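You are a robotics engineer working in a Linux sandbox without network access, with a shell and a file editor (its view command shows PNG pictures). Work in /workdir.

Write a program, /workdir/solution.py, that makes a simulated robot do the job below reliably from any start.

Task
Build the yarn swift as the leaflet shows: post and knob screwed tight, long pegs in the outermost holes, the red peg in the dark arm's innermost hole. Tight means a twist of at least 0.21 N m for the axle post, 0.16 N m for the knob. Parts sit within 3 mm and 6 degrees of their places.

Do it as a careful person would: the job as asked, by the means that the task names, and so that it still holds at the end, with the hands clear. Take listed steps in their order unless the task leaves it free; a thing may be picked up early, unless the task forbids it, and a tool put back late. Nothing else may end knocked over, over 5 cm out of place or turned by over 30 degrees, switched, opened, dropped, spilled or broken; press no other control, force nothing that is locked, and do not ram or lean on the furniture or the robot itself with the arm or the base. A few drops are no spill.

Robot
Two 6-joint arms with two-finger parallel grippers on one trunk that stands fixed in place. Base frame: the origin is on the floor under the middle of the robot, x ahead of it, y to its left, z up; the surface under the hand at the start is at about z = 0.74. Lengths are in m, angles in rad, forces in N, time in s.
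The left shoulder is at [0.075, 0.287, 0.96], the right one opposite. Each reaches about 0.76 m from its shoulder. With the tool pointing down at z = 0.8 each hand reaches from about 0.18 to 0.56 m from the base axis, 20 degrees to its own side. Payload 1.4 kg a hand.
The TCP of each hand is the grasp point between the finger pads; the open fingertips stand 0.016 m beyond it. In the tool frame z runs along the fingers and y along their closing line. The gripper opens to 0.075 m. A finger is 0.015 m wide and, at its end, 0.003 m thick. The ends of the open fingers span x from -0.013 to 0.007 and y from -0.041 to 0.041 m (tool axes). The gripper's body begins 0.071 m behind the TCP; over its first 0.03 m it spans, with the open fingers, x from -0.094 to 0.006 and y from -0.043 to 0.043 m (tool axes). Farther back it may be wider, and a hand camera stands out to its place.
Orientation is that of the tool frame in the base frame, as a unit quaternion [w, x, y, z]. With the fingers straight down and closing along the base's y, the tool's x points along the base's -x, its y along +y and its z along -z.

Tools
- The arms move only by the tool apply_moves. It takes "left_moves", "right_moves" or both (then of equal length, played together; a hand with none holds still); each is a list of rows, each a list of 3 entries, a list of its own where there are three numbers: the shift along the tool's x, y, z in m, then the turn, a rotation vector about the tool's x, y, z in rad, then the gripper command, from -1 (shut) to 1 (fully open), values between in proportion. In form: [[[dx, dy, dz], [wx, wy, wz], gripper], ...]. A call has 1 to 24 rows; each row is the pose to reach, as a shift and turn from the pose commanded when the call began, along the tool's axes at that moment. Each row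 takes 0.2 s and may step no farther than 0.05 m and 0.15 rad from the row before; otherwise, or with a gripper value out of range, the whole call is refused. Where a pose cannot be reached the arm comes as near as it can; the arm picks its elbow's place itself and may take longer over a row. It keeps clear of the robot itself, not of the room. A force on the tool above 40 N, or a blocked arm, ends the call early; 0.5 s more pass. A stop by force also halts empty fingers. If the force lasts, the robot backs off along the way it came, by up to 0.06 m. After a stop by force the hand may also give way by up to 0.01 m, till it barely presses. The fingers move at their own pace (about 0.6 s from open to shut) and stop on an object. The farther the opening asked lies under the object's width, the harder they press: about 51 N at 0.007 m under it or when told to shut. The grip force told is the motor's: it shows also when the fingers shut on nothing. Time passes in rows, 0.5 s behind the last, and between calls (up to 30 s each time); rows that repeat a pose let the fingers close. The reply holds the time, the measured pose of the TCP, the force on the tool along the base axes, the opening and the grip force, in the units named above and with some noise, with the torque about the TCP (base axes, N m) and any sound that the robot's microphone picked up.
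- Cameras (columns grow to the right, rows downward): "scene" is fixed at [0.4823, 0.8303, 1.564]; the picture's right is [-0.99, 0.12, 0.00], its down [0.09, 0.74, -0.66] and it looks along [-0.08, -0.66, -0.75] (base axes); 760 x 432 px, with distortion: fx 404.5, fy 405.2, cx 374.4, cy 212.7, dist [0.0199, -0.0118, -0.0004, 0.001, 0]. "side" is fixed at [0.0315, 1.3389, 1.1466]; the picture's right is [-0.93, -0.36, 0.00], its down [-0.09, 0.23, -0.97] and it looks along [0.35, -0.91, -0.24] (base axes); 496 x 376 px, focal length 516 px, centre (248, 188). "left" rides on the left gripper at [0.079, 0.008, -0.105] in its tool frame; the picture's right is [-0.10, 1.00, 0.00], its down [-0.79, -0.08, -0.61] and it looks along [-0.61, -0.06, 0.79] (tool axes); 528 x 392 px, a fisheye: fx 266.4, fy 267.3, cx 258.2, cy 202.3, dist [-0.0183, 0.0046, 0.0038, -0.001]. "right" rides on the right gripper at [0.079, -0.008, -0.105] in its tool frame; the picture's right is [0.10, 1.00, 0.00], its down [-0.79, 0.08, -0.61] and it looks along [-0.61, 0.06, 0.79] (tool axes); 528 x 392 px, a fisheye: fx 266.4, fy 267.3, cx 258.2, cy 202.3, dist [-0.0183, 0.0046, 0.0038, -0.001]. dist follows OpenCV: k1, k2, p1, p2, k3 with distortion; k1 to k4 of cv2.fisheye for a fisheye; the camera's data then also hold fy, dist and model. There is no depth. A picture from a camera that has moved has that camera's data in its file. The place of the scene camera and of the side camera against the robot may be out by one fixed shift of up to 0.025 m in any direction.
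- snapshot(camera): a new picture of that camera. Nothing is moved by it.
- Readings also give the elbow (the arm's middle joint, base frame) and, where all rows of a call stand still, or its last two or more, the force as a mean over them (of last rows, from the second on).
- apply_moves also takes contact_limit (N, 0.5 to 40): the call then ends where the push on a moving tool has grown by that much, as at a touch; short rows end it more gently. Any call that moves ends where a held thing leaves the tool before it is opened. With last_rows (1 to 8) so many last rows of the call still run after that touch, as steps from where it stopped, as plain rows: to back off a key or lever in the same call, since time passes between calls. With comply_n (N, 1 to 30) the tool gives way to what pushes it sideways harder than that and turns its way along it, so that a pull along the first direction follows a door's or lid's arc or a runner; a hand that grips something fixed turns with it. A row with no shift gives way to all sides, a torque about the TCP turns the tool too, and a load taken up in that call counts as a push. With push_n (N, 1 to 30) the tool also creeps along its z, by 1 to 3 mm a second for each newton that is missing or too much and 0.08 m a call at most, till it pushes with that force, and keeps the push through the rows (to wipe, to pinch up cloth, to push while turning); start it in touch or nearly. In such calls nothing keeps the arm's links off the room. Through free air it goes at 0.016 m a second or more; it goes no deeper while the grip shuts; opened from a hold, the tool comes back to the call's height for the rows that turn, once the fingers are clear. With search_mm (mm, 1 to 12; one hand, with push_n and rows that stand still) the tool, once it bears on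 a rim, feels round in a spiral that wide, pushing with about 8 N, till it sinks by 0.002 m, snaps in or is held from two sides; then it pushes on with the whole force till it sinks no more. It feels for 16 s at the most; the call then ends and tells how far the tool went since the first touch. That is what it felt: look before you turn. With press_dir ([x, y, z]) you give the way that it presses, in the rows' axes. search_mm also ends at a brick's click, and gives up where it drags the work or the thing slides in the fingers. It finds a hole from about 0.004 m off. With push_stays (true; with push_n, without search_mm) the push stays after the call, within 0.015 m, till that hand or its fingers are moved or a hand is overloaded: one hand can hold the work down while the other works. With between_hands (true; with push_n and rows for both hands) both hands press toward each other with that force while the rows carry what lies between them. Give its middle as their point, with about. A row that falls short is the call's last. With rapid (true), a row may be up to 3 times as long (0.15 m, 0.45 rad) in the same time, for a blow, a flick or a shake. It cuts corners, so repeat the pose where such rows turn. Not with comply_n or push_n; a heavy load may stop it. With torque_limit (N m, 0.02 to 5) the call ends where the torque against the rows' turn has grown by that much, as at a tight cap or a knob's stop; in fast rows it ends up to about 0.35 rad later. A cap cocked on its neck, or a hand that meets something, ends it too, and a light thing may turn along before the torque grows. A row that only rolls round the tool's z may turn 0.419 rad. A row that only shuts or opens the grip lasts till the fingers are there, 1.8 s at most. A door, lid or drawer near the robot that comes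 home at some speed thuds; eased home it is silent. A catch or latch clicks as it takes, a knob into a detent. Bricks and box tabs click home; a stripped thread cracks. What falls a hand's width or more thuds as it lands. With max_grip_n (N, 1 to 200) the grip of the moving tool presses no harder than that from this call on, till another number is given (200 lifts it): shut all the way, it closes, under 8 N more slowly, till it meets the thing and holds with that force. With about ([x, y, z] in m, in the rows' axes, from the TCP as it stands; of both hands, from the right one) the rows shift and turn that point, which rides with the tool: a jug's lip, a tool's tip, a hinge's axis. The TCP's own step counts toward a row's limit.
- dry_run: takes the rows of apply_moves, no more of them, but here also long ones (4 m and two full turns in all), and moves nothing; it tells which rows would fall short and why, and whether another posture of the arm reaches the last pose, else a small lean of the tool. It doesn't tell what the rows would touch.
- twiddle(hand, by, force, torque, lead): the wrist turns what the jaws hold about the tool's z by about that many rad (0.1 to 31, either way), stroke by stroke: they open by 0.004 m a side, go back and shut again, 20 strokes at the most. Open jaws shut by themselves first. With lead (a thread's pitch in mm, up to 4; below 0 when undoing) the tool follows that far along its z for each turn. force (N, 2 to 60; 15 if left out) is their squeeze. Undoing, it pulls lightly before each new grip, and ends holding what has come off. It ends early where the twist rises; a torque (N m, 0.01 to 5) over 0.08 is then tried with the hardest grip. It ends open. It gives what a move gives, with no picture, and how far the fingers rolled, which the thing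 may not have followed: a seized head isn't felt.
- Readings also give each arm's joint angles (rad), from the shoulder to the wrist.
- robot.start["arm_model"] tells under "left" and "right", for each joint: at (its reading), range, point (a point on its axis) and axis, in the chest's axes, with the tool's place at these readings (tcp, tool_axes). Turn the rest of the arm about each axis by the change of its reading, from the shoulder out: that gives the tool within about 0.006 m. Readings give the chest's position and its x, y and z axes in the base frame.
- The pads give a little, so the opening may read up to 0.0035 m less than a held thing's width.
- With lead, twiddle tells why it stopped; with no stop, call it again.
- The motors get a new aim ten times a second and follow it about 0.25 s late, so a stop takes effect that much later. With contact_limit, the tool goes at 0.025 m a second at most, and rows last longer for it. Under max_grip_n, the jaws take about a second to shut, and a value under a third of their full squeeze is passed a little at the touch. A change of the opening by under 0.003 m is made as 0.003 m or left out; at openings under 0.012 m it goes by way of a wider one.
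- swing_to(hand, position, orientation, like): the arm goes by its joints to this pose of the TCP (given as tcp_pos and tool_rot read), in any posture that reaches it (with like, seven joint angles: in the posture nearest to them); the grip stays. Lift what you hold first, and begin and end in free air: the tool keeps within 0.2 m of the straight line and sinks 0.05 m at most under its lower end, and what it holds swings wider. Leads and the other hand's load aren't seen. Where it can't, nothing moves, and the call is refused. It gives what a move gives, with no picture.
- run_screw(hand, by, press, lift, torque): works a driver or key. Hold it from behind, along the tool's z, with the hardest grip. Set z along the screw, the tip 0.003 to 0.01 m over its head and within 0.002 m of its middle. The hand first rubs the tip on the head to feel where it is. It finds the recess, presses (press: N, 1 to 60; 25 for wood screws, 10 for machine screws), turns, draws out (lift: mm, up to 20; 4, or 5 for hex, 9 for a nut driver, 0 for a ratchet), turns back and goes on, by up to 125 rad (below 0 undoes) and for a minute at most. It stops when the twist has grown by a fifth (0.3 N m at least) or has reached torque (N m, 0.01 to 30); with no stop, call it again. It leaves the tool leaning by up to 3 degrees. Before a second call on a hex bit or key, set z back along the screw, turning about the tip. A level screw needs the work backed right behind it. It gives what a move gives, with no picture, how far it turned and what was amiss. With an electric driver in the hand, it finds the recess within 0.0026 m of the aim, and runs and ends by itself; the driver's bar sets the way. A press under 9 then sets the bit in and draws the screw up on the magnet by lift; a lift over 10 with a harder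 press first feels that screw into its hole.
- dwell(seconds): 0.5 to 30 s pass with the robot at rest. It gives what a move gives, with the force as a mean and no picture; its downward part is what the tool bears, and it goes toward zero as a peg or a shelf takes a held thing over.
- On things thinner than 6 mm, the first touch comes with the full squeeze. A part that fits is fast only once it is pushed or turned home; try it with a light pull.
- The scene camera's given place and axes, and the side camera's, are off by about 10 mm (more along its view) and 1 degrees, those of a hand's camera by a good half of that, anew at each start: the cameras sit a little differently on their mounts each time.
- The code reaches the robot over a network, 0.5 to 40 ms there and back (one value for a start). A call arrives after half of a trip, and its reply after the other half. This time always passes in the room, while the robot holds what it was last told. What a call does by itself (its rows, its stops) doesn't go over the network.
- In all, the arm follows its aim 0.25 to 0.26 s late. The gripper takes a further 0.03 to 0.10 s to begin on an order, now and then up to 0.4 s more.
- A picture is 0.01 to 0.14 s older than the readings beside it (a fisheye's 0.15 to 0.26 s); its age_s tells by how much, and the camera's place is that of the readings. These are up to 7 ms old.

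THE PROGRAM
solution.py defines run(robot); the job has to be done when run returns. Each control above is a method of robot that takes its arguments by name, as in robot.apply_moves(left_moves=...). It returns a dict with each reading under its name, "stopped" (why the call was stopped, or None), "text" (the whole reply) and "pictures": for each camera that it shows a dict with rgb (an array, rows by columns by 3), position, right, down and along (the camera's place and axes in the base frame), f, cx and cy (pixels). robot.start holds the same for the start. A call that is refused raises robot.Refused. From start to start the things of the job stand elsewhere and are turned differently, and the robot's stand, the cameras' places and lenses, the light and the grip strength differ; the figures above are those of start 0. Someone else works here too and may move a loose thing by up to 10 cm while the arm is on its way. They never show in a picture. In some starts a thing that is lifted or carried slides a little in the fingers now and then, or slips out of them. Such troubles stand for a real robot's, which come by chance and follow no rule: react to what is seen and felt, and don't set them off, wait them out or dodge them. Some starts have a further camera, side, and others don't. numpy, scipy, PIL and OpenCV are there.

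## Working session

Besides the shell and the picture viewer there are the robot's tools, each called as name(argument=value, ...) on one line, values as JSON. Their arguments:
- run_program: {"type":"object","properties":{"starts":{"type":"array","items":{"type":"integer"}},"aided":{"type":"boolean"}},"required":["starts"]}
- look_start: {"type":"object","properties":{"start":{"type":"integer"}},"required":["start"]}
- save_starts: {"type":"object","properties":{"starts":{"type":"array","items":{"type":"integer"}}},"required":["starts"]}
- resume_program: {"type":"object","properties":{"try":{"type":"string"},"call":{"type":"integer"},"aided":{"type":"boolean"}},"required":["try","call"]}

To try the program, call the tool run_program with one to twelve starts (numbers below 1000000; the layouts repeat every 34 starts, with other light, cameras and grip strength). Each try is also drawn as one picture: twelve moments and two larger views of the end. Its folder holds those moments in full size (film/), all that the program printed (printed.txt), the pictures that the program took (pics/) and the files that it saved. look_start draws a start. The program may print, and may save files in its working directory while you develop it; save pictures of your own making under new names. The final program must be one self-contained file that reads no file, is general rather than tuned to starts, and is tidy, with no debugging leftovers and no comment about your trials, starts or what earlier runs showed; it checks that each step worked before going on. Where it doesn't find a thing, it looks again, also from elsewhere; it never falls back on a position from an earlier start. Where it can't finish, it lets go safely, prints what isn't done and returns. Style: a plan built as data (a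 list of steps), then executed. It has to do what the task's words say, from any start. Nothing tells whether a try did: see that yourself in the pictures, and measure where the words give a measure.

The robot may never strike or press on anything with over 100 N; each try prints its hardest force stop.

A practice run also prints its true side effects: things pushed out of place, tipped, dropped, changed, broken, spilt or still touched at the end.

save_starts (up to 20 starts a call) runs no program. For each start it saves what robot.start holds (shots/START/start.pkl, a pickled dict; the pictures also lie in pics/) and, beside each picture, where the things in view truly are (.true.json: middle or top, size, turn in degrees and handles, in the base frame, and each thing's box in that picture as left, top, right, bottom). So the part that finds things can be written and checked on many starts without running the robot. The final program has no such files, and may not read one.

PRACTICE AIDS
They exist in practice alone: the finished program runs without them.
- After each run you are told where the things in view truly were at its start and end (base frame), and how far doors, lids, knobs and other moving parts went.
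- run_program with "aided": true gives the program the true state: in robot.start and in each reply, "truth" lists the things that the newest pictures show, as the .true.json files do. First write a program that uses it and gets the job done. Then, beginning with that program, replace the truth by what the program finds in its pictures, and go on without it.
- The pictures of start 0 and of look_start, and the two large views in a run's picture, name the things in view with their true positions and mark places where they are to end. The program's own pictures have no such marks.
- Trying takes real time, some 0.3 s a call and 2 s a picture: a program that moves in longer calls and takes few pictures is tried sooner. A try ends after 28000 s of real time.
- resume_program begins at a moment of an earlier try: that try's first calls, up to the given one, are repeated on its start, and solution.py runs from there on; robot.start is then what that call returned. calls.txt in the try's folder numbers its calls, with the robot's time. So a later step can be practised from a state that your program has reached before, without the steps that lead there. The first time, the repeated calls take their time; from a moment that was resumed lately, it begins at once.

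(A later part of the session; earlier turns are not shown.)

View /workdir/v/a.png

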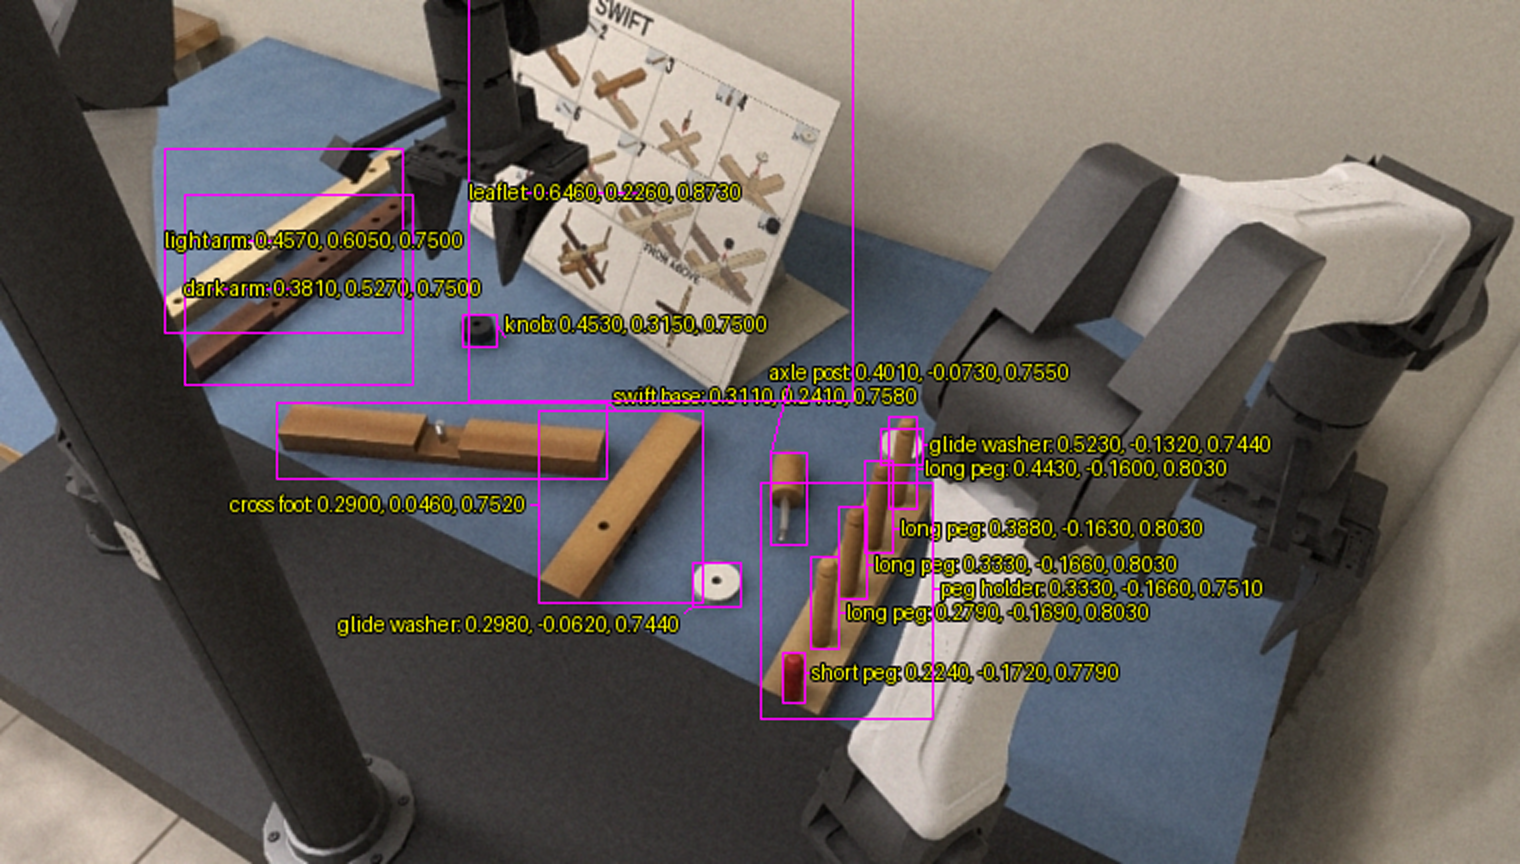

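View /workdir/v/b.png

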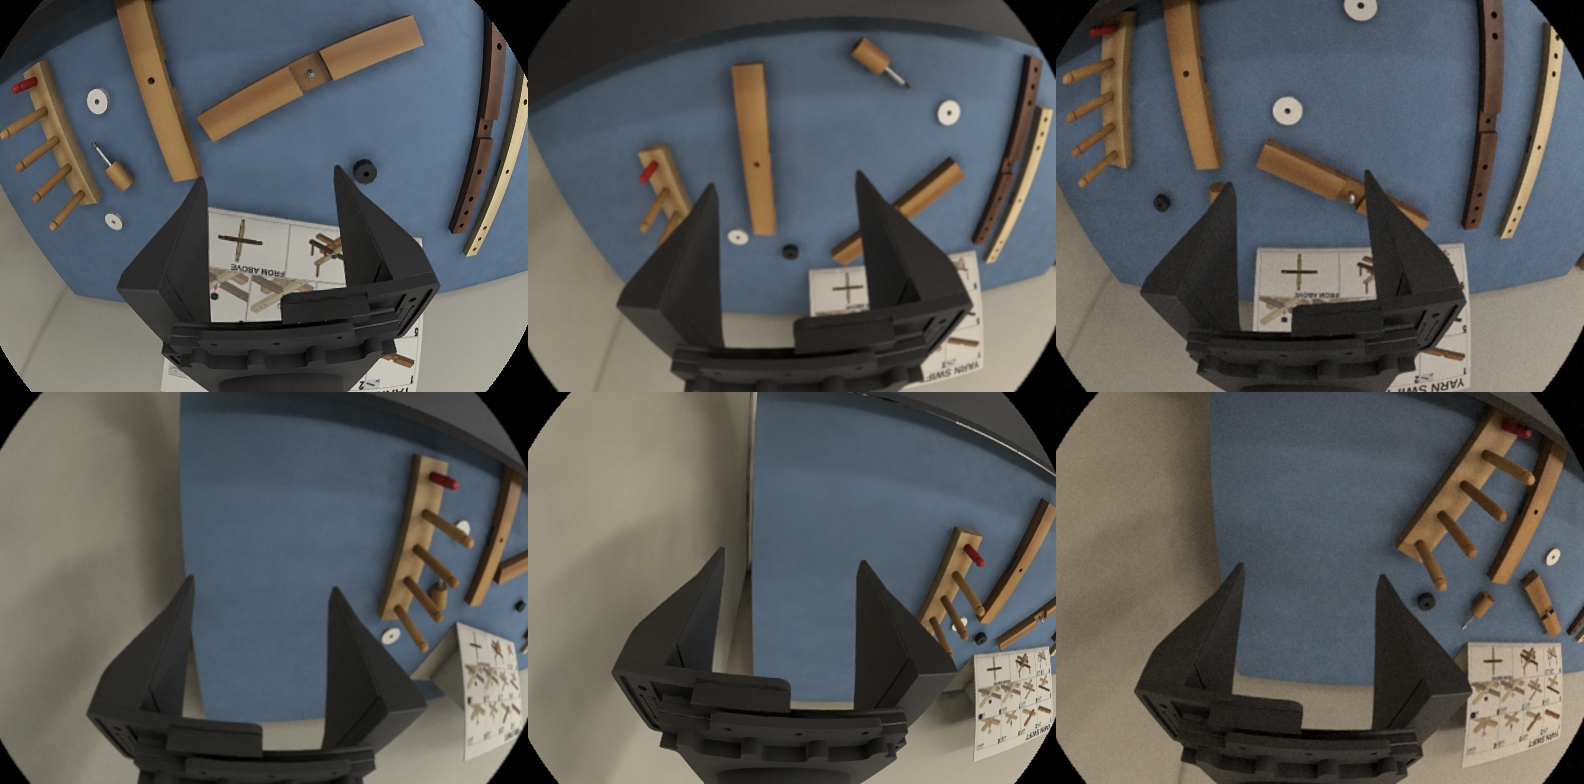

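```bash
cd /workdir; cat > k0.py <<'E'
import pickle,numpy as np
from scipy.spatial.transform import Rotation as Ro
np.set_printoptions(precision=4,suppress=True,linewidth=150)
def canon(m,q0):
    P=np.array(m['point']);A=np.array(m['axis']);at=np.array(m['at'])
    R=np.eye(3);t=np.zeros(3);P2=[];A2=[]
    for i in range(7):
        P2.append(R@P[i]+t);A2.append(R@A[i])
        if i==2: continue
        r=Ro.from_rotvec(A[i]/np.linalg.norm(A[i])*(q0[i]-at[i])).as_matrix()
        t=t+R@(P[i]-r@P[i]);R=R@r
    return np.array(P2),np.array(A2),R@m['tcp']+t,R@np.array(m['tool_axes']).T
for s in (0,1,2):
    d=pickle.load(open(f'shots/{s}/start.pkl','rb'))
    for h in ('left','right'):
        P,A,t,R=canon(d['arm_model'][h],[0,0,0,np.pi/2,np.pi/2,np.pi/2,0])
        print(s,h);print(np.hstack([P,A]));print(t,R.ravel())
E
python3 k0.py
```

```text
0 left
[[ 0.06    0.3    -0.0409  0.      0.     -1.    ]
 [ 0.08    0.3     0.      0.      1.      0.    ]
 [ 0.08    0.3     0.      0.      0.      0.    ]
 [ 0.08    0.3     0.2639  0.      1.     -0.    ]
 [ 0.325   0.2999  0.324   0.      1.     -0.    ]
 [ 0.3646  0.3     0.25    1.     -0.     -0.0001]
 [ 0.325   0.3     0.2147  0.0002 -0.      1.    ]]
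[0.281  0.3    0.0837] [-1.     -0.0001 -0.0002 -0.0001  1.      0.      0.0002  0.     -1.    ]
0 right
[[ 0.06   -0.3    -0.0409  0.      0.      1.    ]
 [ 0.08   -0.3     0.     -0.0001  1.      0.    ]
 [ 0.08   -0.3     0.      0.      0.      0.    ]
 [ 0.0799 -0.2999  0.264  -0.0001  1.     -0.    ]
 [ 0.325  -0.2999  0.324  -0.0001  1.      0.    ]
 [ 0.3644 -0.3     0.25   -1.     -0.0001  0.    ]
 [ 0.325  -0.3     0.2147 -0.     -0.0001 -1.    ]]
[ 0.2809 -0.3     0.0837] [-1.     -0.     -0.     -0.0001  1.     -0.0001  0.     -0.0001 -1.    ]
1 left
[[ 0.06    0.3    -0.0409  0.      0.     -1.    ]
 [ 0.08    0.3     0.      0.      1.      0.    ]
 [ 0.08    0.3     0.      0.      0.      0.    ]
 [ 0.08    0.2999  0.264   0.      1.      0.    ]
 [ 0.325   0.3     0.324   0.      1.     -0.    ]
 [ 0.3645  0.3     0.25    1.     -0.      0.    ]
 [ 0.325   0.3     0.2147 -0.      0.      1.    ]]
[0.281  0.3    0.0837] [-1.      0.0001  0.      0.0001  1.     -0.     -0.     -0.     -1.    ]
1 right
[[ 0.06   -0.3    -0.0409  0.      0.      1.    ]
 [ 0.0799 -0.3     0.      0.      1.      0.    ]
 [ 0.0799 -0.3     0.      0.      0.      0.    ]
 [ 0.08   -0.2999  0.264   0.      1.      0.    ]
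 [ 0.325  -0.2999  0.324   0.      1.      0.    ]
 [ 0.3645 -0.2999  0.2499 -1.      0.      0.0001]
 [ 0.3251 -0.3     0.2147 -0.      0.     -1.    ]]
[ 0.281  -0.2999  0.0837] [-1.      0.     -0.      0.0001  1.      0.     -0.     -0.     -1.    ]
2 left
[[ 0.06    0.3    -0.0409  0.      0.     -1.    ]
 [ 0.08    0.3     0.      0.      1.      0.    ]
 [ 0.08    0.3     0.      0.      0.      0.    ]
 [ 0.0799  0.3     0.264   0.      1.      0.    ]
 [ 0.325   0.2999  0.3241  0.      1.      0.    ]
 [ 0.3645  0.3     0.25    1.     -0.      0.    ]
 [ 0.325   0.3     0.2148 -0.0001  0.      1.    ]]
[0.281  0.3    0.0837] [-1.      0.      0.0001 -0.      1.     -0.     -0.     -0.     -1.    ]
2 right
[[ 0.06   -0.3    -0.0409  0.      0.      1.    ]
 [ 0.08   -0.3     0.      0.      1.      0.    ]
 [ 0.08   -0.3     0.      0.      0.      0.    ]
 [ 0.08   -0.3     0.264   0.      1.      0.    ]
 [ 0.325  -0.3     0.324   0.      1.     -0.    ]
 [ 0.3645 -0.3     0.25   -1.      0.     -0.    ]
 [ 0.325  -0.3     0.2147 -0.     -0.     -1.    ]]
[ 0.281  -0.3     0.0837] [-1.     -0.0001 -0.     -0.0001  1.     -0.      0.     -0.     -1.    ]
```

```bash
mkdir -p /workdir/src /workdir/exp; cd /workdir; cat > exp/base0.py <<'E'
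import time, pickle, math
import numpy as np
from scipy.spatial.transform import Rotation as Ro
np.set_printoptions(precision=4,suppress=True,linewidth=200)
def Rz(a): return Ro.from_rotvec([0,0,a]).as_matrix()
def Ry(a): return Ro.from_rotvec([0,a,0]).as_matrix()
def Rx(a): return Ro.from_rotvec([a,0,0]).as_matrix()
DOWN=np.diag([-1.,1,-1])
def tool(yaw,tilt=0,roll=0): return Rz(yaw)@Ry(-tilt)@DOWN@Rz(roll)
def quat(R):
    q=Ro.from_matrix(R).as_quat(); return [float(q[3]),float(q[0]),float(q[1]),float(q[2])]
def mat(q): return Ro.from_quat([q[1],q[2],q[3],q[0]]).as_matrix()
class Rob:
    def __init__(s,robot):
        s.r=robot; s.last=robot.start; s.log=[]; s.grip={'left':1,'right':1}; s.cmd={}
        for h in s.grip: s.cmd[h]=s.pose(h)
    def call(s,name,**k):
        t=time.time()
        try: r=getattr(s.r,name)(**k)
        except s.r.Refused as e:
            print('REFUSED',name,e); return None
        if 'left_tcp_pos' in r: s.last=r
        e={kk:v for kk,v in r.items() if kk!='pictures'}
        if name=='snapshot': e['pic']=dict(r['pictures'][k['camera']])
        s.log.append((name,k,e,dict(s.cmd),time.time()-t))
        return r
    def pose(s,h): return np.array(s.last[h+'_tcp_pos']),mat(s.last[h+'_tool_rot'])
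    def swing(s,h,p,R):
        s.cmd[h]=(np.array(p,float),R)
        return s.call('swing_to',hand=h,position=[float(x) for x in p],orientation=quat(R))
    def move(s,h,p,R=None,grip=None,step=0.03,hold=0,**k):
        p0,R0=s.cmd[h]
        if R is None: R=R0
        if grip is not None: s.grip[h]=grip
        d=R0.T@(np.array(p)-p0); w=Ro.from_matrix(R0.T@R).as_rotvec()
        n=max(1,int(np.ceil(max(np.linalg.norm(d)/step,np.linalg.norm(w)/0.14))))
        rows=[[(d*i/n).tolist(),(w*i/n).tolist(),s.grip[h]] for i in list(range(1,n+1))+[n]*hold]
        s.cmd[h]=(np.array(p,float),R)
        return s.call('apply_moves',**{h+'_moves':rows},**k)
    def err(s,h):
        p,R=s.pose(h);p0,R0=s.cmd[h]
        return 'dp',(p-p0)*1000,'dr',np.degrees(Ro.from_matrix(R@R0.T).as_rotvec()),'F',s.last[h+'_contact_force'],s.last[h+'_moment']
    def snap(s,c): return s.call('snapshot',camera=c)
    def save(s): pickle.dump(s.log,open('log.pkl','wb'))
E
cat exp/base0.py > solution.py; cat >> solution.py <<'E'
def run(robot):
    import os,sys
    print(sys.version, os.getcwd(), type(robot.start), [m for m in dir(robot) if not m.startswith('_')])
    b=Rob(robot)
    try:
        h='left'
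        r=b.swing(h,[0.35,0.2,0.95],tool(0)); print(r['text']); print(b.err(h))
        r=b.move(h,[0.35,0.2,0.93]); print(r['text'], list(r), type(r['pictures']), list(r['pictures'])); print(b.err(h))
        r=b.snap(h); print(r['text'],list(r))
        for ax in range(3):
            for sg in (1,-1):
                for i in range(8):
                    p=b.cmd[h][0].copy(); p[ax]+=0.001*sg
                    b.move(h,p); print(ax,sg,*b.err(h))
                b.snap(h)
        for p,R in [([0.35,0.2,0.85],tool(0)),([0.35,0.2,0.85],tool(0,0,0.8)),([0.35,0.2,0.85],tool(0,0,1.5)),([0.35,0.2,0.85],tool(0,0,0)),([0.35,0.2,0.85],tool(0,0,-0.8)),([0.35,0.2,0.85],tool(0,0,-1.5)),([0.35,0.2,0.85],tool(0)),
                    ([0.45,0.25,0.85],tool(0,0.4)),([0.5,0.25,0.85],tool(0,0.8)),([0.55,0.25,0.9],tool(0,1.2)),([0.55,0.25,1.0],tool(0,1.4)),([0.6,0.25,1.0],tool(0,1.5)),([0.45,0.4,0.88],tool(0.3,0.2)),([0.42,0.28,0.81],tool(0.3,0.0)),([0.5,0.39,0.81],tool(0.0,0.5)),([0.48,0.5,0.81],tool(1.2,0.5)),([0.34,0.16,0.82],tool(0,0)),([0.25,0.05,0.83],tool(-1,0))]:
            r=b.move(h,p,R); print(p,r['stopped'],*b.err(h)); b.snap(h)
        for g in (0.5,0,-0.5,-1,1):
            b.move(h,b.cmd[h][0],grip=g); print(b.last['left_finger_gap']); b.snap(h)
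        print([(l[0],round(l[4],2)) for l in b.log])
    finally: b.save()
E
```

```text
(no output)
```

run_program(starts=[0], aided=true)

```text
start 0: the program ran to its end; ended at 75 s after 103 calls; force stops 0; side effects: none; picture: runs/004_start0/film.png
truly, at the start (base frame, m): swift base middle [0.398, 0.281, 0.758], turned -166.0 degrees; cross foot middle [0.247, 0.044, 0.752], turned 91.0 degrees; glide washer middle [0.589, 0.14, 0.744], turned 98.0 degrees; glide washer middle [0.385, -0.408, 0.744], turned 55.0 degrees; dark arm middle [0.505, 0.394, 0.75], turned 4.0 degrees; light arm middle [0.489, 0.517, 0.75], turned 16.0 degrees; long peg middle [0.466, -0.202, 0.803], turned -73.0 degrees; long peg middle [0.519, -0.185, 0.803], turned -73.0 degrees; long peg middle [0.571, -0.169, 0.803], turned -73.0 degrees; long peg middle [0.624, -0.153, 0.803], turned -73.0 degrees; short peg middle [0.414, -0.218, 0.779], turned -73.0 degrees; axle post middle [0.399, -0.309, 0.755], turned -166.0 degrees; knob middle [0.343, 0.161, 0.75], turned 155.0 degrees; peg holder middle [0.519, -0.185, 0.751], turned -73.0 degrees
truly, at the end (base frame, m): swift base middle [0.398, 0.281, 0.758], turned -166.0 degrees; cross foot middle [0.247, 0.044, 0.752], turned 91.0 degrees; glide washer middle [0.589, 0.14, 0.744], turned 98.0 degrees; glide washer middle [0.385, -0.408, 0.744], turned 55.0 degrees; dark arm middle [0.505, 0.394, 0.75], turned 4.0 degrees; light arm middle [0.489, 0.517, 0.75], turned 16.0 degrees; long peg middle [0.466, -0.202, 0.803], turned -73.0 degrees; long peg middle [0.519, -0.185, 0.803], turned -73.0 degrees; long peg middle [0.571, -0.169, 0.803], turned -73.0 degrees; long peg middle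 [0.624, -0.153, 0.803], turned -73.0 degrees; short peg middle [0.414, -0.218, 0.779], turned -73.0 degrees; axle post middle [0.399, -0.309, 0.755], turned -166.0 degrees; knob middle [0.343, 0.161, 0.75], turned 155.0 degrees; peg holder middle [0.519, -0.185, 0.751], turned -73.0 degrees
one dp [-0.8  0.4  0.4] dr [ 0.2292 -0.4584  0.2292] F [-0.9, -0.2, -2.3] [0.0, 0.01, 0.05]
[0.25, 0.05, 0.83] None dp [ 0.8 -1.7  2.1] dr [-0.2654 -0.2467  0.3218] F [1.4, 0.1, 1.3] [0.01, 0.03, -0.02]
0.0559
0.038
0.0191
0.0
0.075
[('swing_to', 0.55), ('apply_moves', 0.36), ('snapshot', 0.78), ('apply_moves', 0.36), ('apply_moves', 0.37), ('apply_moves', 0.36), ('apply_moves', 0.36), ('apply_moves', 0.35), ('apply_moves', 0.59), ('apply_moves', 0.33), ('apply_moves', 0.32), ('snapshot', 0.69), ('apply_moves', 0.34), ('apply_moves', 0.34), ('apply_moves', 0.33), ('apply_moves', 0.34), ('apply_moves', 0.63), ('apply_moves', 0.34), ('apply_moves', 0.32), ('apply_moves', 0.33), ('snapshot', 0.77), ('apply_moves', 0.37), ('apply_moves', 0.42), ('apply_moves', 0.37), ('apply_moves', 0.69), ('apply_moves', 0.37), ('apply_moves', 0.38), ('apply_moves', 0.39), ('apply_moves', 0.35), ('snapshot', 0.75), ('apply_moves', 0.37), ('apply_moves', 0.34), ('apply_moves', 0.64), ('apply_moves', 0.37), ('apply_moves', 0.37), ('apply_moves', 0.59), ('apply_moves', 0.36), ('apply_moves', 0.36), ('snapshot', 1.1), ('apply_moves', 0.39), ('apply_moves', 0.64), ('apply_moves', 0.35), ('apply_moves', 0.41), ('apply_moves', 0.36), ('apply_moves', 0.33), ('apply_moves', 0.34), ('apply_moves', 0.32), ('snapshot', 1.07), ('apply_moves', 0.33), ('apply_moves', 0.33), ('apply_moves', 0.32), ('apply_moves', 0.33), ('apply_moves', 0.33), ('apply_moves', 0.33), ('apply_moves', 0.34), ('apply_moves', 0.64), ('snapshot',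 0.71), ('apply_moves', 0.51), ('snapshot', 0.83), ('apply_moves', 0.76), ('snapshot', 0.83), ('apply_moves', 0.67), ('snapshot', 1.18), ('apply_moves', 1.1), ('snapshot', 0.9), ('apply_moves', 0.85), ('snapshot', 1.09), ('apply_moves', 0.77), ('snapshot', 1.05), ('apply_moves', 1.4), ('snapshot', 0.83), ('apply_moves', 0.59), ('snapshot', 0.79), ('apply_moves', 0.51), ('snapshot', 1.2), ('apply_moves', 0.5), ('snapshot', 0.88), ('apply_moves', 0.58), ('snapshot', 0.76), ('apply_moves', 0.41), ('snapshot', 0.7), ('apply_moves', 1.02), ('snapshot', 0.99), ('apply_moves', 0.64), ('snapshot', 1.0), ('apply_moves', 0.72), ('snapshot', 0.89), ('apply_moves', 1.01), ('snapshot', 0.91), ('apply_moves', 1.3), ('snapshot', 0.67), ('apply_moves', 0.94), ('snapshot', 0.86), ('apply_moves', 0.4), ('snapshot', 0.66), ('apply_moves', 0.39), ('snapshot', 0.65), ('apply_moves', 0.42), ('snapshot', 0.67), ('apply_moves', 0.39), ('snapshot', 0.65), ('apply_moves', 0.48), ('snapshot', 0.75)]
```

```bash
cd /workdir; ls runs/004_start0 runs/004_start0/pics | head -40; head -c 14000 runs/004_start0/printed.txt; head -5 runs/004_start0/calls.txt
```

```text
runs/004_start0:
calls.txt
film
film.png
log.pkl
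pics
printed.txt
solution.py

runs/004_start0/pics:
000_left.json
000_left.png
000_right.json
000_right.png
000_scene.json
000_scene.png
000_side.json
000_side.png
003_left.json
003_left.png
013_left.json
013_left.png
023_left.json
023_left.png
033_left.json
033_left.png
043_left.json
043_left.png
054_left.json
054_left.png
064_left.json
064_left.png
066_left.json
066_left.png
068_left.json
068_left.png
071_left.json
071_left.png
073_left.json
073_left.png
3.13.15 (main, Aug  5 2026, 12:25:43) [GCC 15.3.0] /workdir/runs/004_start0 <class 'dict'> ['Refused', 'start']
time_s: 1.0
left_tcp_pos: [0.3512, 0.1997, 0.9515]
left_tool_rot: [0.002, -0.001, 1.0, -0.001]
left_contact_force: [-0.1, 0.4, 1.7]
left_moment: [0.02, 0.0, 0.04]
left_finger_gap: 0.075
left_gripper_force: 0.0
left_joint angles: [0.29, 0.298, 0.0, 1.593, 1.244, 1.571, 0.291]
left_elbow: [0.1529, 0.2721, 1.212]
right_tcp_pos: [0.3399, -0.1958, 0.962]
right_tool_rot: [-0.01, 0.0, 1.0, -0.002]
right_contact_force: [-1.6, 0.2, 0.3]
right_moment: [0.0, -0.02, -0.01]
right_finger_gap: 0.075
right_gripper_force: 0.0
right_joint angles: [0.309, 0.279, 0.0, 1.581, 1.3, 1.567, 0.309]
right_elbow: [0.148, -0.2721, 1.2139]
chest position: [0.0, 0.0001, 0.96]
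chest axes: [[1.0, 0.0, 0.0], [0.0, 1.0, 0.0], [0.0, 0.0, 1.0]]
('dp', array([ 1.2, -0.3,  1.5]), 'dr', array([-0.1146, -0.2292,  0.1146]), 'F', [-0.1, 0.4, 1.7], [0.02, 0.0, 0.04])
time_s: 1.8
left_tcp_pos: [0.3506, 0.2004, 0.9321]
left_tool_rot: [0.001, -0.002, 1.0, 0.0]
left_contact_force: [2.0, -0.9, 1.0]
left_moment: [-0.01, 0.03, -0.01]
left_finger_gap: 0.075
left_gripper_force: 0.0
left_joint angles: [0.29, 0.307, 0.0, 1.66, 1.175, 1.571, 0.293]
left_elbow: [0.155, 0.2721, 1.2119]
right_tcp_pos: [0.3399, -0.196, 0.962]
right_tool_rot: [-0.01, 0.0, 1.0, -0.002]
right_contact_force: [-0.8, 0.1, -0.7]
right_moment: [-0.04, 0.0, 0.0]
right_finger_gap: 0.075
right_gripper_force: 0.1
right_joint angles: [0.309, 0.279, 0.0, 1.581, 1.3, 1.567, 0.309]
right_elbow: [0.148, -0.2721, 1.2139]
left joints allow a turn about the tool's z of: [2.443, -1.745]
chest position: [0.0, 0.0001, 0.96]
chest axes: [[1.0, 0.0, 0.0], [0.0, 1.0, 0.0], [0.0, 0.0, 1.0]] ['stopped', 'text', 'time_s', 'left_tcp_pos', 'left_tool_rot', 'left_contact_force', 'left_moment', 'left_finger_gap', 'left_gripper_force', 'left_joint angles', 'left_elbow', 'right_tcp_pos', 'right_tool_rot', 'right_contact_force', 'right_moment', 'right_finger_gap', 'right_gripper_force', 'right_joint angles', 'right_elbow', "left joints allow a turn about the tool's z of", 'chest position', 'chest axes', 'truth', 'pictures'] <class 'dict'> []
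('dp', array([0.6, 0.4, 2.1]), 'dr', array([ 0.    , -0.1146,  0.2292]), 'F', [2.0, -0.9, 1.0], [-0.01, 0.03, -0.01])
taken ['stopped', 'text', 'taken', 'truth', 'pictures']
0 1 dp [0.  0.5 1.2] dr [0.     0.     0.2292] F [0.0, 0.2, -0.1] [0.03, -0.02, 0.01]
0 1 dp [-0.7  0.4  0.5] dr [0.1146 0.2292 0.2292] F [-2.8, 0.0, 0.2] [0.03, -0.02, 0.0]
0 1 dp [-1.8  0.1  0.6] dr [0.     0.1146 0.2292] F [-1.8, 1.0, 0.1] [0.04, -0.02, 0.02]
0 1 dp [-0.9  0.  -0.2] dr [0.     0.2292 0.2292] F [-0.8, 0.1, -0.2] [0.01, 0.01, 0.0]
0 1 dp [ 0.1 -0.5  1.5] dr [ 0.     -0.1146  0.2292] F [-1.3, 0.6, -0.7] [-0.01, -0.04, 0.0]
0 1 dp [0.5 0.  0.9] dr [ 0.     -0.1146  0.2292] F [0.9, -0.8, 1.3] [0.03, 0.01, 0.02]
0 1 dp [-0.8 -0.3  0.9] dr [ 0.     -0.1146  0.2292] F [-0.2, -0.2, 0.2] [0.03, 0.02, 0.0]
0 1 dp [-0.4 -0.3  0. ] dr [0.     0.     0.1146] F [-1.3, 0.8, 0.2] [-0.05, -0.03, 0.0]
0 -1 dp [ 0.7 -0.3  0.1] dr [ 0.     -0.1146  0.1146] F [0.1, -0.6, 0.8] [0.03, -0.01, 0.01]
0 -1 dp [ 1.  -0.5  0.4] dr [0.     0.1146 0.1146] F [0.0, 0.0, -0.9] [0.01, 0.03, 0.04]
0 -1 dp [ 2.  -0.7  0.4] dr [0.     0.1146 0.    ] F [1.4, -0.4, -0.4] [0.01, -0.01, 0.0]
0 -1 dp [ 1.4  0.  -0.8] dr [0.1146 0.3438 0.    ] F [1.0, -0.3, 0.2] [0.01, 0.02, -0.01]
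0 -1 dp [ 0.6  0.4 -0.9] dr [0.1146 0.4584 0.    ] F [1.7, -0.8, 0.9] [0.01, 0.01, 0.01]
0 -1 dp [ 0.4 -0.1 -0.9] dr [ 0.2292  0.4584 -0.1146] F [-0.1, 0.2, 0.4] [0.05, 0.01, -0.03]
0 -1 dp [ 0.1 -0.1 -1.2] dr [ 0.2292  0.4584 -0.1146] F [1.6, -0.7, 0.9] [0.01, 0.02, 0.03]
0 -1 dp [ 1.1  0.3 -1.2] dr [ 0.2292  0.573  -0.1146] F [0.4, 0.1, -0.4] [-0.02, -0.02, -0.02]
1 1 dp [-0.4 -0.2 -1.1] dr [ 0.2292  0.573  -0.1146] F [1.4, -0.7, 1.0] [0.02, 0.02, 0.0]
1 1 dp [ 0.  -0.2 -1.3] dr [0.2292 0.573  0.    ] F [0.6, -1.6, -0.5] [0.01, 0.0, 0.05]
1 1 dp [ 0.2 -0.6 -0.7] dr [0.1146 0.4584 0.    ] F [-1.9, -0.6, -0.5] [0.02, 0.01, 0.02]
1 1 dp [ 0.2 -0.1 -0.7] dr [0.1146 0.4584 0.    ] F [-0.3, 0.3, 0.6] [0.02, 0.02, 0.0]
1 1 dp [ 0.1 -1.2 -0.7] dr [0.1146 0.4584 0.    ] F [0.8, -0.4, 0.4] [0.04, 0.02, 0.02]
1 1 dp [ 0.  -0.9 -0.9] dr [0.2292 0.4584 0.    ] F [1.3, 0.1, -0.4] [0.01, 0.03, 0.01]
1 1 dp [ 0.3 -0.3 -0.9] dr [0.2292 0.573  0.1146] F [-0.6, 0.6, 0.7] [0.0, -0.02, 0.02]
1 1 dp [ 0.1 -0.8  0.3] dr [0.1146 0.4584 0.1146] F [2.0, -0.8, 1.3] [0.01, 0.01, 0.0]
1 -1 dp [-0.3 -0.1  0.1] dr [0.1146 0.4584 0.    ] F [-0.4, 0.3, 0.8] [0.01, 0.01, 0.01]
1 -1 dp [-0.5  0.4  0.1] dr [0.1146 0.4584 0.    ] F [-1.0, 0.2, -0.6] [-0.01, -0.01, 0.01]
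1 -1 dp [-0.1  1.   0. ] dr [ 0.1146  0.2292 -0.1146] F [1.1, 0.7, 0.1] [0.04, 0.0, -0.02]
1 -1 dp [-0.1  1.3 -0.1] dr [ 0.1146  0.2292 -0.1146] F [0.4, 0.4, 0.3] [0.02, 0.0, 0.0]
1 -1 dp [-0.2  1.9 -0.1] dr [ 0.1146  0.2292 -0.1146] F [-0.5, 0.7, 0.1] [0.0, 0.02, -0.02]
1 -1 dp [-0.5  1.7 -0.3] dr [ 0.1146  0.3438 -0.1146] F [0.0, 1.1, -0.9] [0.04, -0.01, -0.03]
1 -1 dp [-0.9  1.5 -0.2] dr [ 0.1146  0.3438 -0.1146] F [-0.8, 0.8, -0.2] [0.02, -0.01, 0.01]
1 -1 dp [-0.5  2.   0.2] dr [ 0.1146  0.2292 -0.1146] F [-0.5, 1.0, -0.8] [-0.01, 0.01, 0.01]
2 1 dp [ 1.1  2.4 -0.2] dr [0.     0.1146 0.    ] F [-1.6, 0.6, -1.4] [0.01, -0.04, 0.04]
2 1 dp [ 0.6  1.9 -1.1] dr [ 0.      0.2292 -0.1146] F [-0.6, 0.9, -1.1] [0.0, 0.01, -0.01]
2 1 dp [ 1.4  1.1 -0.4] dr [ 0.      0.     -0.1146] F [0.1, -0.2, -0.3] [-0.04, 0.01, -0.02]
2 1 dp [ 1.5  0.3 -0.2] dr [ 0.      0.     -0.1146] F [1.3, -0.6, 0.0] [0.02, 0.0, 0.01]
2 1 dp [ 0.7  0.5 -1.1] dr [ 0.      0.1146 -0.1146] F [0.3, 0.4, 0.1] [0.02, -0.03, -0.03]
2 1 dp [ 0.   0.8 -2. ] dr [ 0.1146  0.3438 -0.1146] F [0.2, 0.4, 0.9] [-0.01, -0.04, 0.01]
2 1 dp [ 0.8  0.5 -2.1] dr [ 0.      0.2292 -0.1146] F [-0.3, 0.3, -1.2] [-0.02, 0.0, -0.01]
2 1 dp [ 0.3  0.7 -2.1] dr [ 0.1146  0.3438 -0.1146] F [-0.6, 0.4, -0.8] [-0.01, -0.01, -0.03]
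2 -1 dp [ 0.6  0.7 -1.3] dr [ 0.1146  0.2292 -0.1146] F [-0.5, 0.7, -0.3] [-0.01, 0.0, 0.02]
2 -1 dp [ 0.1  0.5 -0.9] dr [ 0.1146  0.3438 -0.1146] F [1.3, -0.3, 0.2] [0.01, 0.02, 0.01]
2 -1 dp [ 0.3  0.7 -0.1] dr [ 0.1146  0.3438 -0.1146] F [0.3, 0.4, -1.1] [-0.01, 0.03, -0.02]
2 -1 dp [0.2 0.5 0.3] dr [ 0.1146  0.2292 -0.1146] F [1.0, 0.6, 0.5] [-0.01, 0.01, -0.01]
2 -1 dp [0.3 0.7 0.3] dr [ 0.      0.2292 -0.1146] F [0.4, 1.2, 0.6] [0.02, 0.03, -0.03]
2 -1 dp [0.1 0.4 0. ] dr [ 0.      0.2292 -0.1146] F [1.1, -0.3, -0.2] [0.01, 0.04, -0.01]
2 -1 dp [ 0.4  0.6 -0.1] dr [ 0.      0.2292 -0.1146] F [0.0, -0.5, 0.8] [0.0, 0.06, -0.01]
2 -1 dp [0.2 0.7 1. ] dr [ 0.      0.2292 -0.1146] F [0.3, 0.1, 0.8] [0.01, 0.01, -0.02]
[0.35, 0.2, 0.85] None dp [2.4 1.1 0.9] dr [-0.1146 -0.3438  0.1146] F [-3.4, 0.2, 1.1] [0.03, 0.02, 0.02]
[0.35, 0.2, 0.85] None dp [-0.9  1.2 -2.3] dr [0.223  0.5275 0.4471] F [-0.8, 0.4, -0.7] [-0.03, 0.01, 0.03]
[0.35, 0.2, 0.85] None dp [-0.8  0.6 -1. ] dr [0.0724 0.2458 0.2399] F [1.4, -0.8, 0.4] [0.01, 0.03, 0.04]
[0.35, 0.2, 0.85] None dp [-0.7 -0.5 -0.2] dr [ 0.      0.2292 -0.3438] F [1.0, 0.2, -0.3] [-0.02, 0.01, -0.06]
[0.35, 0.2, 0.85] None dp [-0.5  0.1 -0.3] dr [ 0.0609  0.1501 -0.4471] F [0.5, -0.2, -0.5] [0.02, 0.03, -0.03]
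[0.35, 0.2, 0.85] None dp [-1.1 -0.6 -1.4] dr [ 0.0953  0.4021 -0.2399] F [1.4, -0.2, -0.1] [0.06, 0.01, -0.03]
[0.35, 0.2, 0.85] None dp [0.6 1.2 0.8] dr [-0.1146 -0.1146  0.4584] F [-3.4, 1.5, 0.2] [0.0, -0.06, 0.03]
[0.45, 0.25, 0.85] None dp [ 1.5 -2.2  0.7] dr [-0.4263 -0.2632 -0.2033] F [0.9, 0.1, 1.3] [0.04, 0.01, 0.05]
[0.5, 0.25, 0.85] None dp [ 2.2 -0.9 -0.4] dr [-0.4667  0.1915 -0.0729] F [2.0, -0.2, 0.5] [-0.02, 0.0, 0.0]
[0.55, 0.25, 0.9] None dp [ 0.6 -1.6  3.8] dr [-0.2539 -0.4687 -0.0348] F [0.1, -0.1, 1.5] [-0.07, 0.04, -0.01]
[0.55, 0.25, 1.0] None dp [-0.5 -1.  -5.2] dr [-0.0877  0.4415 -0.0739] F [-0.8, 0.3, -0.5] [-0.02, -0.06, -0.02]
[0.6, 0.25, 1.0] None dp [-2.5 -1.1 -1.9] dr [-0.162   0.4018  0.0057] F [-1.0, 1.3, 0.2] [-0.04, 0.03, 0.01]
[0.45, 0.4, 0.88] None dp [-0.4 -1.6  1. ] dr [-0.04   -0.3831 -0.0968] F [-3.4, -1.5, -0.7] [-0.02, 0.02, 0.05]
[0.42, 0.28, 0.81] None dp [3.2 2.2 1.9] dr [ 0.199  -0.5495 -0.2802] F [-0.6, 0.1, 0.8] [0.03, -0.01, -0.06]
[0.5, 0.39, 0.81] None dp [ 0.8 -0.2 -2.1] dr [0.111  0.4087 0.0283] F [3.0, 1.7, -0.4] [-0.03, 0.01, -0.05]
[0.48, 0.5, 0.81] None dp [ 1.3 -0.3  2.4] dr [ 0.0935 -0.1684 -0.257 ] F [2.9, 0.2, -0.4] [-0.01, 0.05, 0.07]
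[0.34, 0.16, 0.82] None dp [-0.8  0.4  0.4] dr [ 0.2292 -0.4584  0.2292] F [-0.9, -0.2, -2.3] [0.0, 0.01, 0.05]
[0.25, 0.05, 0.83] None dp [ 0.8 -1.7  2.1] dr [-0.2654 -0.2467  0.3218] F [1.4, 0.1, 1.3] [0.01, 0.03, -0.02]
0.0559
0.038
0.0191
0.0
0.075
[('swing_to', 0.55), ('apply_moves', 0.36), ('snapshot', 0.78), ('apply_moves', 0.36), ('apply_moves', 0.37), ('apply_moves', 0.36), ('apply_moves', 0.36), ('apply_moves', 0.35), ('apply_moves', 0.59), ('apply_moves', 0.33), ('apply_moves', 0.32), ('snapshot', 0.69), ('apply_moves', 0.34), ('apply_moves', 0.34), ('apply_moves', 0.33), ('apply_moves', 0.34), ('apply_moves', 0.63), ('apply_moves', 0.34), ('apply_moves', 0.32), ('apply_moves', 0.33), ('snapshot', 0.77), ('apply_moves', 0.37), ('apply_moves', 0.42), ('apply_moves', 0.37), ('apply_moves', 0.69), ('apply_moves', 0.37), ('apply_moves', 0.38), ('apply_moves', 0.39), ('apply_moves', 0.35), ('snapshot', 0.75), ('apply_moves', 0.37), ('apply_moves', 0.34), ('apply_moves', 0.64), ('apply_moves', 0.37), ('apply_moves', 0.37), ('apply_moves', 0.59), ('apply_moves', 0.36), ('apply_moves', 0.36), ('snapshot', 1.1), ('apply_moves', 0.39), ('apply_moves', 0.64), ('apply_moves', 0.35), ('apply_moves', 0.41), ('apply_moves', 0.36), ('apply_moves', 0.33), ('apply_moves', 0.34), ('apply_moves', 0.32), ('snapshot', 1.07), ('apply_moves', 0.33), ('apply_moves', 0.33), ('apply_moves', 0.32), ('apply_moves', 0.33), ('apply_moves', 0.33), ('apply_moves', 0.33), ('apply_moves', 0.34), ('apply_moves', 0.64), ('snapshot', 0.71), ('apply_moves', 0.51), ('snapshot', 0.83), ('apply_moves', 0.76), ('snapshot', 0.83), ('apply_moves', 0.67), ('snapshot', 1.18), ('apply_moves', 1.1), ('snapshot', 0.9), ('apply_moves', 0.85), ('snapshot', 1.09), ('apply_moves', 0.77), ('snapshot', 1.05), ('apply_moves',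 1.4), ('snapshot', 0.83), ('apply_moves', 0.59), ('snapshot', 0.79), ('apply_moves', 0.51), ('snapshot', 1.2), ('apply_moves', 0.5), ('snapshot', 0.88), ('apply_moves', 0.58), ('snapshot', 0.76), ('apply_moves', 0.41), ('snapshot', 0.7), ('apply_moves', 1.02), ('snapshot', 0.99), ('apply_moves', 0.64), ('snapshot', 1.0), ('apply_moves', 0.72), ('snapshot', 0.89), ('apply_moves', 1.01), ('snapshot', 0.91), ('apply_moves', 1.3), ('snapshot', 0.67), ('apply_moves', 0.94), ('snapshot', 0.86), ('apply_moves', 0.4), ('snapshot', 0.66), ('apply_moves', 0.39), ('snapshot', 0.65), ('apply_moves', 0.42), ('snapshot', 0.67), ('apply_moves', 0.39), ('snapshot', 0.65), ('apply_moves', 0.48), ('snapshot', 0.75)]
1 1.0 s swing_to
2 1.8 s apply_moves
3 1.8 s snapshot
4 2.5 s apply_moves
5 3.2 s apply_moves
```

```bash
cd /workdir; cat > mont.py <<'E'
import cv2,sys,numpy as np,os
def mont(ims,out,cols=3,scale=1.0,names=None):
    L=[]
    for i,im in enumerate(ims):
        n=None
        if isinstance(im,str): n=os.path.basename(im); im=cv2.imread(im)
        if names: n=names[i]
        if scale!=1: im=cv2.resize(im,None,fx=scale,fy=scale,interpolation=cv2.INTER_CUBIC if scale>1 else cv2.INTER_AREA)
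        im=im.copy()
        if n: cv2.putText(im,str(n),(4,14),0,0.5,(0,255,255),1)
        L.append(im)
    H=max(i.shape[0] for i in L);W=max(i.shape[1] for i in L)
    L=[cv2.copyMakeBorder(i,0,H-i.shape[0],0,W-i.shape[1],0) for i in L]
    while len(L)%cols: L.append(np.zeros_like(L[0]))
    cv2.imwrite(out,np.vstack([np.hstack(L[i:i+cols]) for i in range(0,len(L),cols)]))
if __name__=='__main__':
    mont(sys.argv[4:],sys.argv[1],int(sys.argv[2]),float(sys.argv[3]))
E
ls runs/004_start0/pics/*_left.png | xargs -n1 basename | tr '\n' ' '; python3 mont.py v/a.png 3 1 $(ls runs/004_start0/pics/*_left.png | tail -12)
```

```text
000_left.png 003_left.png 013_left.png 023_left.png 033_left.png 043_left.png 054_left.png 064_left.png 066_left.png 068_left.png 071_left.png 073_left.png 075_left.png 078_left.png 080_left.png 082_left.png 085_left.png 087_left.png 089_left.png 091_left.png 094_left.png 096_left.png 098_left.png 101_left.png 103_left.png 106_left.png 108_left.png 110_left.png 112_left.png 114_left.png 116_left.png 
```

View /workdir/v/a.png

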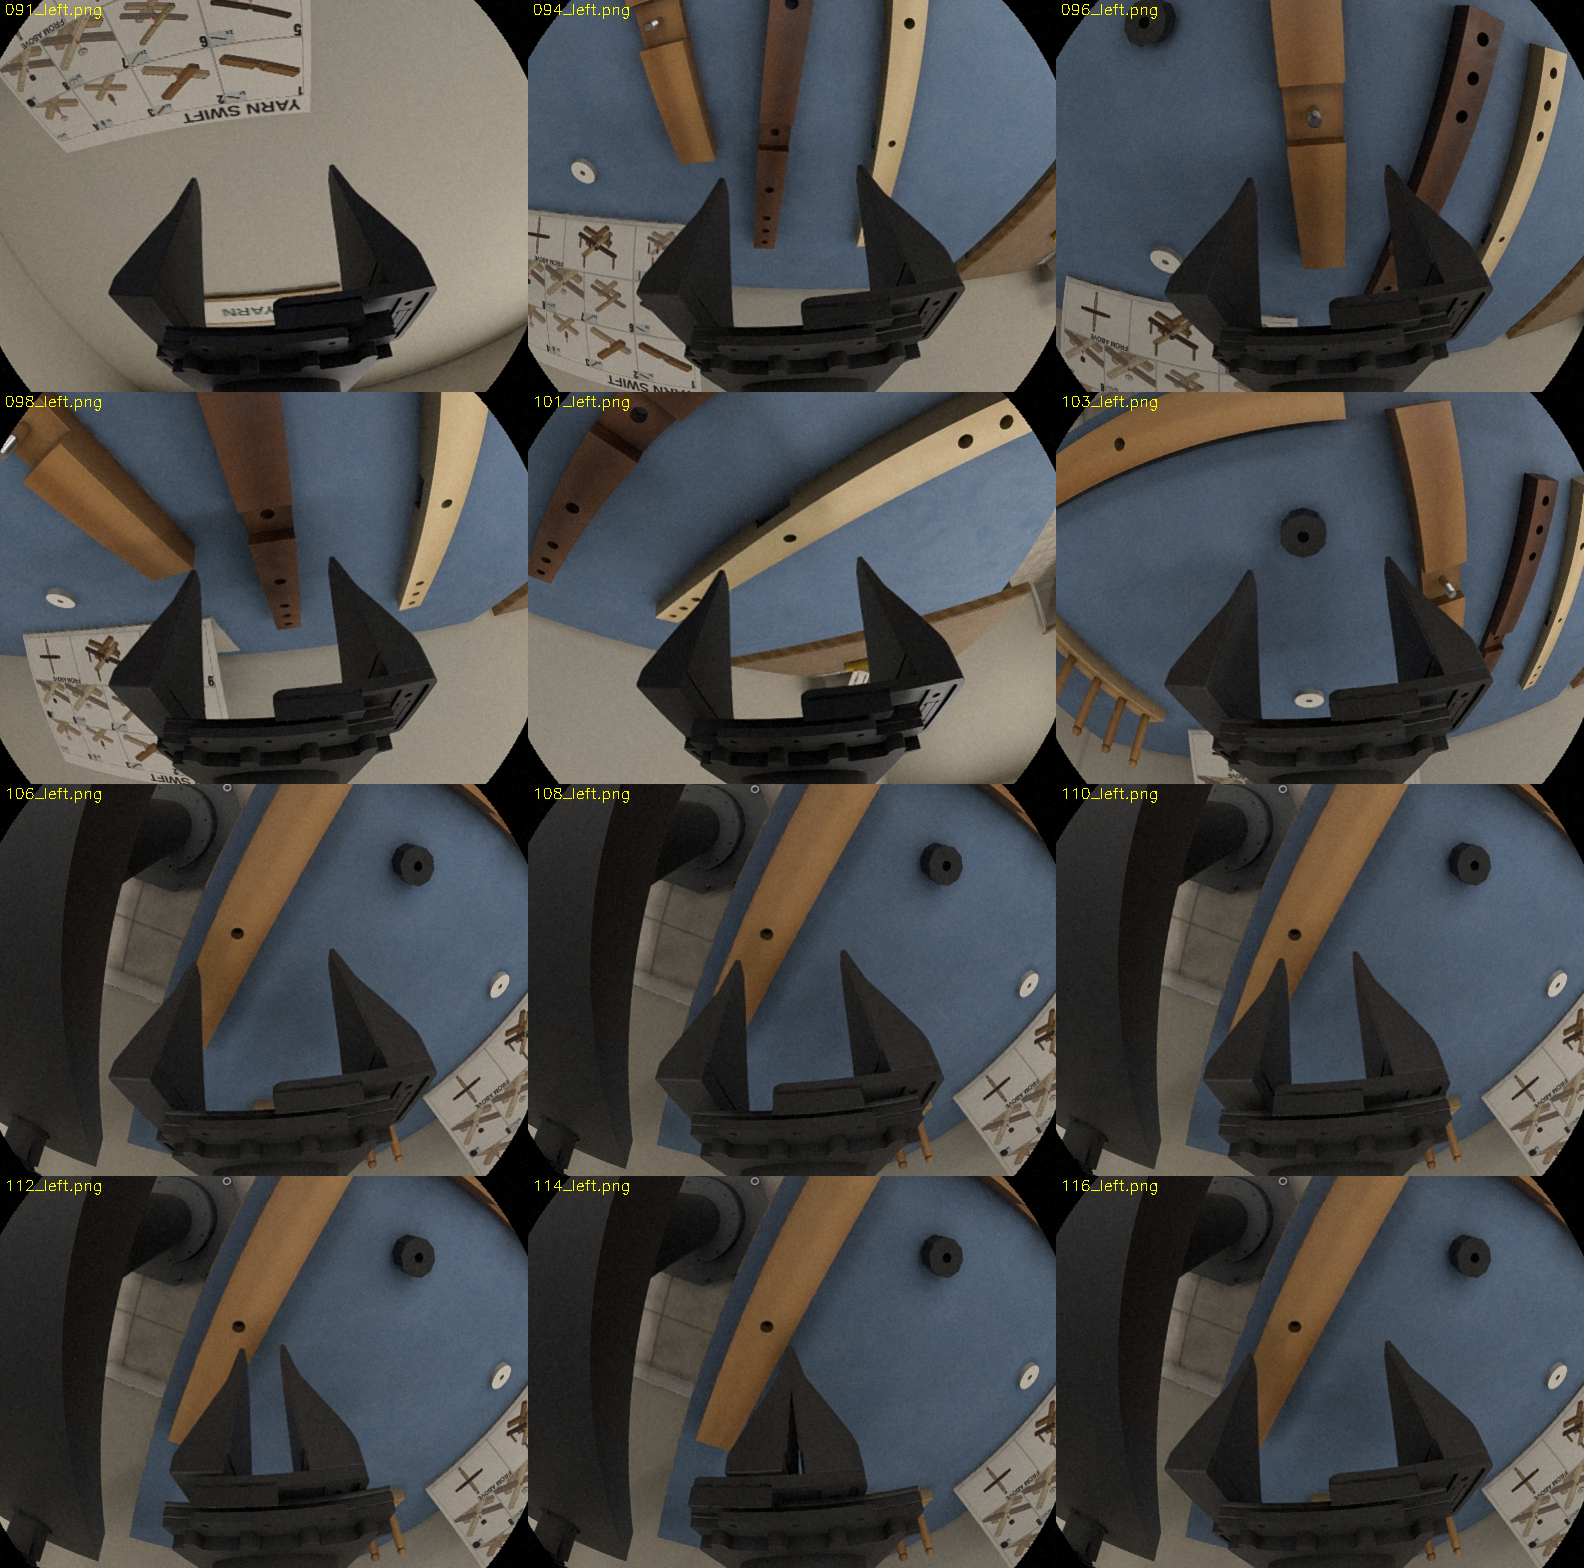

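```bash
cd /workdir; cat exp/base0.py > solution.py; cat >> solution.py <<'E'
def run(robot):
    b=Rob(robot)
    try:
        h='left'
        for p,R in [([0.50,0.30,0.98],tool(0,1.2)),([0.56,0.30,0.97],tool(0,1.35)),([0.56,0.18,0.97],tool(0,1.35)),([0.54,0.18,0.92],tool(0,1.3)),([0.54,0.30,0.92],tool(0,1.3)),([0.50,0.25,0.87],tool(0,1.2)),([0.45,0.31,0.83],tool(0,0.6)),([0.43,0.31,0.79],tool(0,0.6)),([0.31,0.24,0.85],tool(0.4,0)),([0.31,0.24,0.80],tool(0.4,0.6)),([0.30,0.24,0.78],tool(0.4,0.9)),([0.31,0.24,0.85],tool(0.4,0)),([0.33,0.45,0.82],tool(1,0.5)),([0.38,0.50,0.79],tool(1.3,0.9)),([0.38,0.50,0.82],tool(1.3,0.)),([0.3,0.3,0.95],tool(0,0))]:
            r=b.move(h,p,R); print(p,r and r['stopped'],*b.err(h)); b.snap(h)
        h='right'
        for p,R in [([0.33,-0.3,0.95],tool(0,0)),([0.33,-0.22,0.90],tool(0.8,0.5)),([0.33,-0.22,0.85],tool(1.3,0.9)),([0.33,-0.22,0.92],tool(1.3,0.5)),([0.36,-0.08,0.92],tool(0.7,0.3)),([0.39,-0.075,0.82],tool(0.3,0.0)),([0.39,-0.075,0.79],tool(0.3,0.0)),([0.37,-0.075,0.79],tool(0.3,0.7)),([0.33,-0.06,0.79],tool(0.3,0.7)),([0.30,-0.06,0.79],tool(0.3,0.0)),([0.28,-0.06,0.78],tool(0.3,0.5)),([0.3,-0.06,0.95],tool(0.3,0.0))]:
            r=b.move(h,p,R); print(p,r and r['stopped'],*b.err(h)); b.snap(h)
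    finally: b.save()
E
```

```text
(no output)
```

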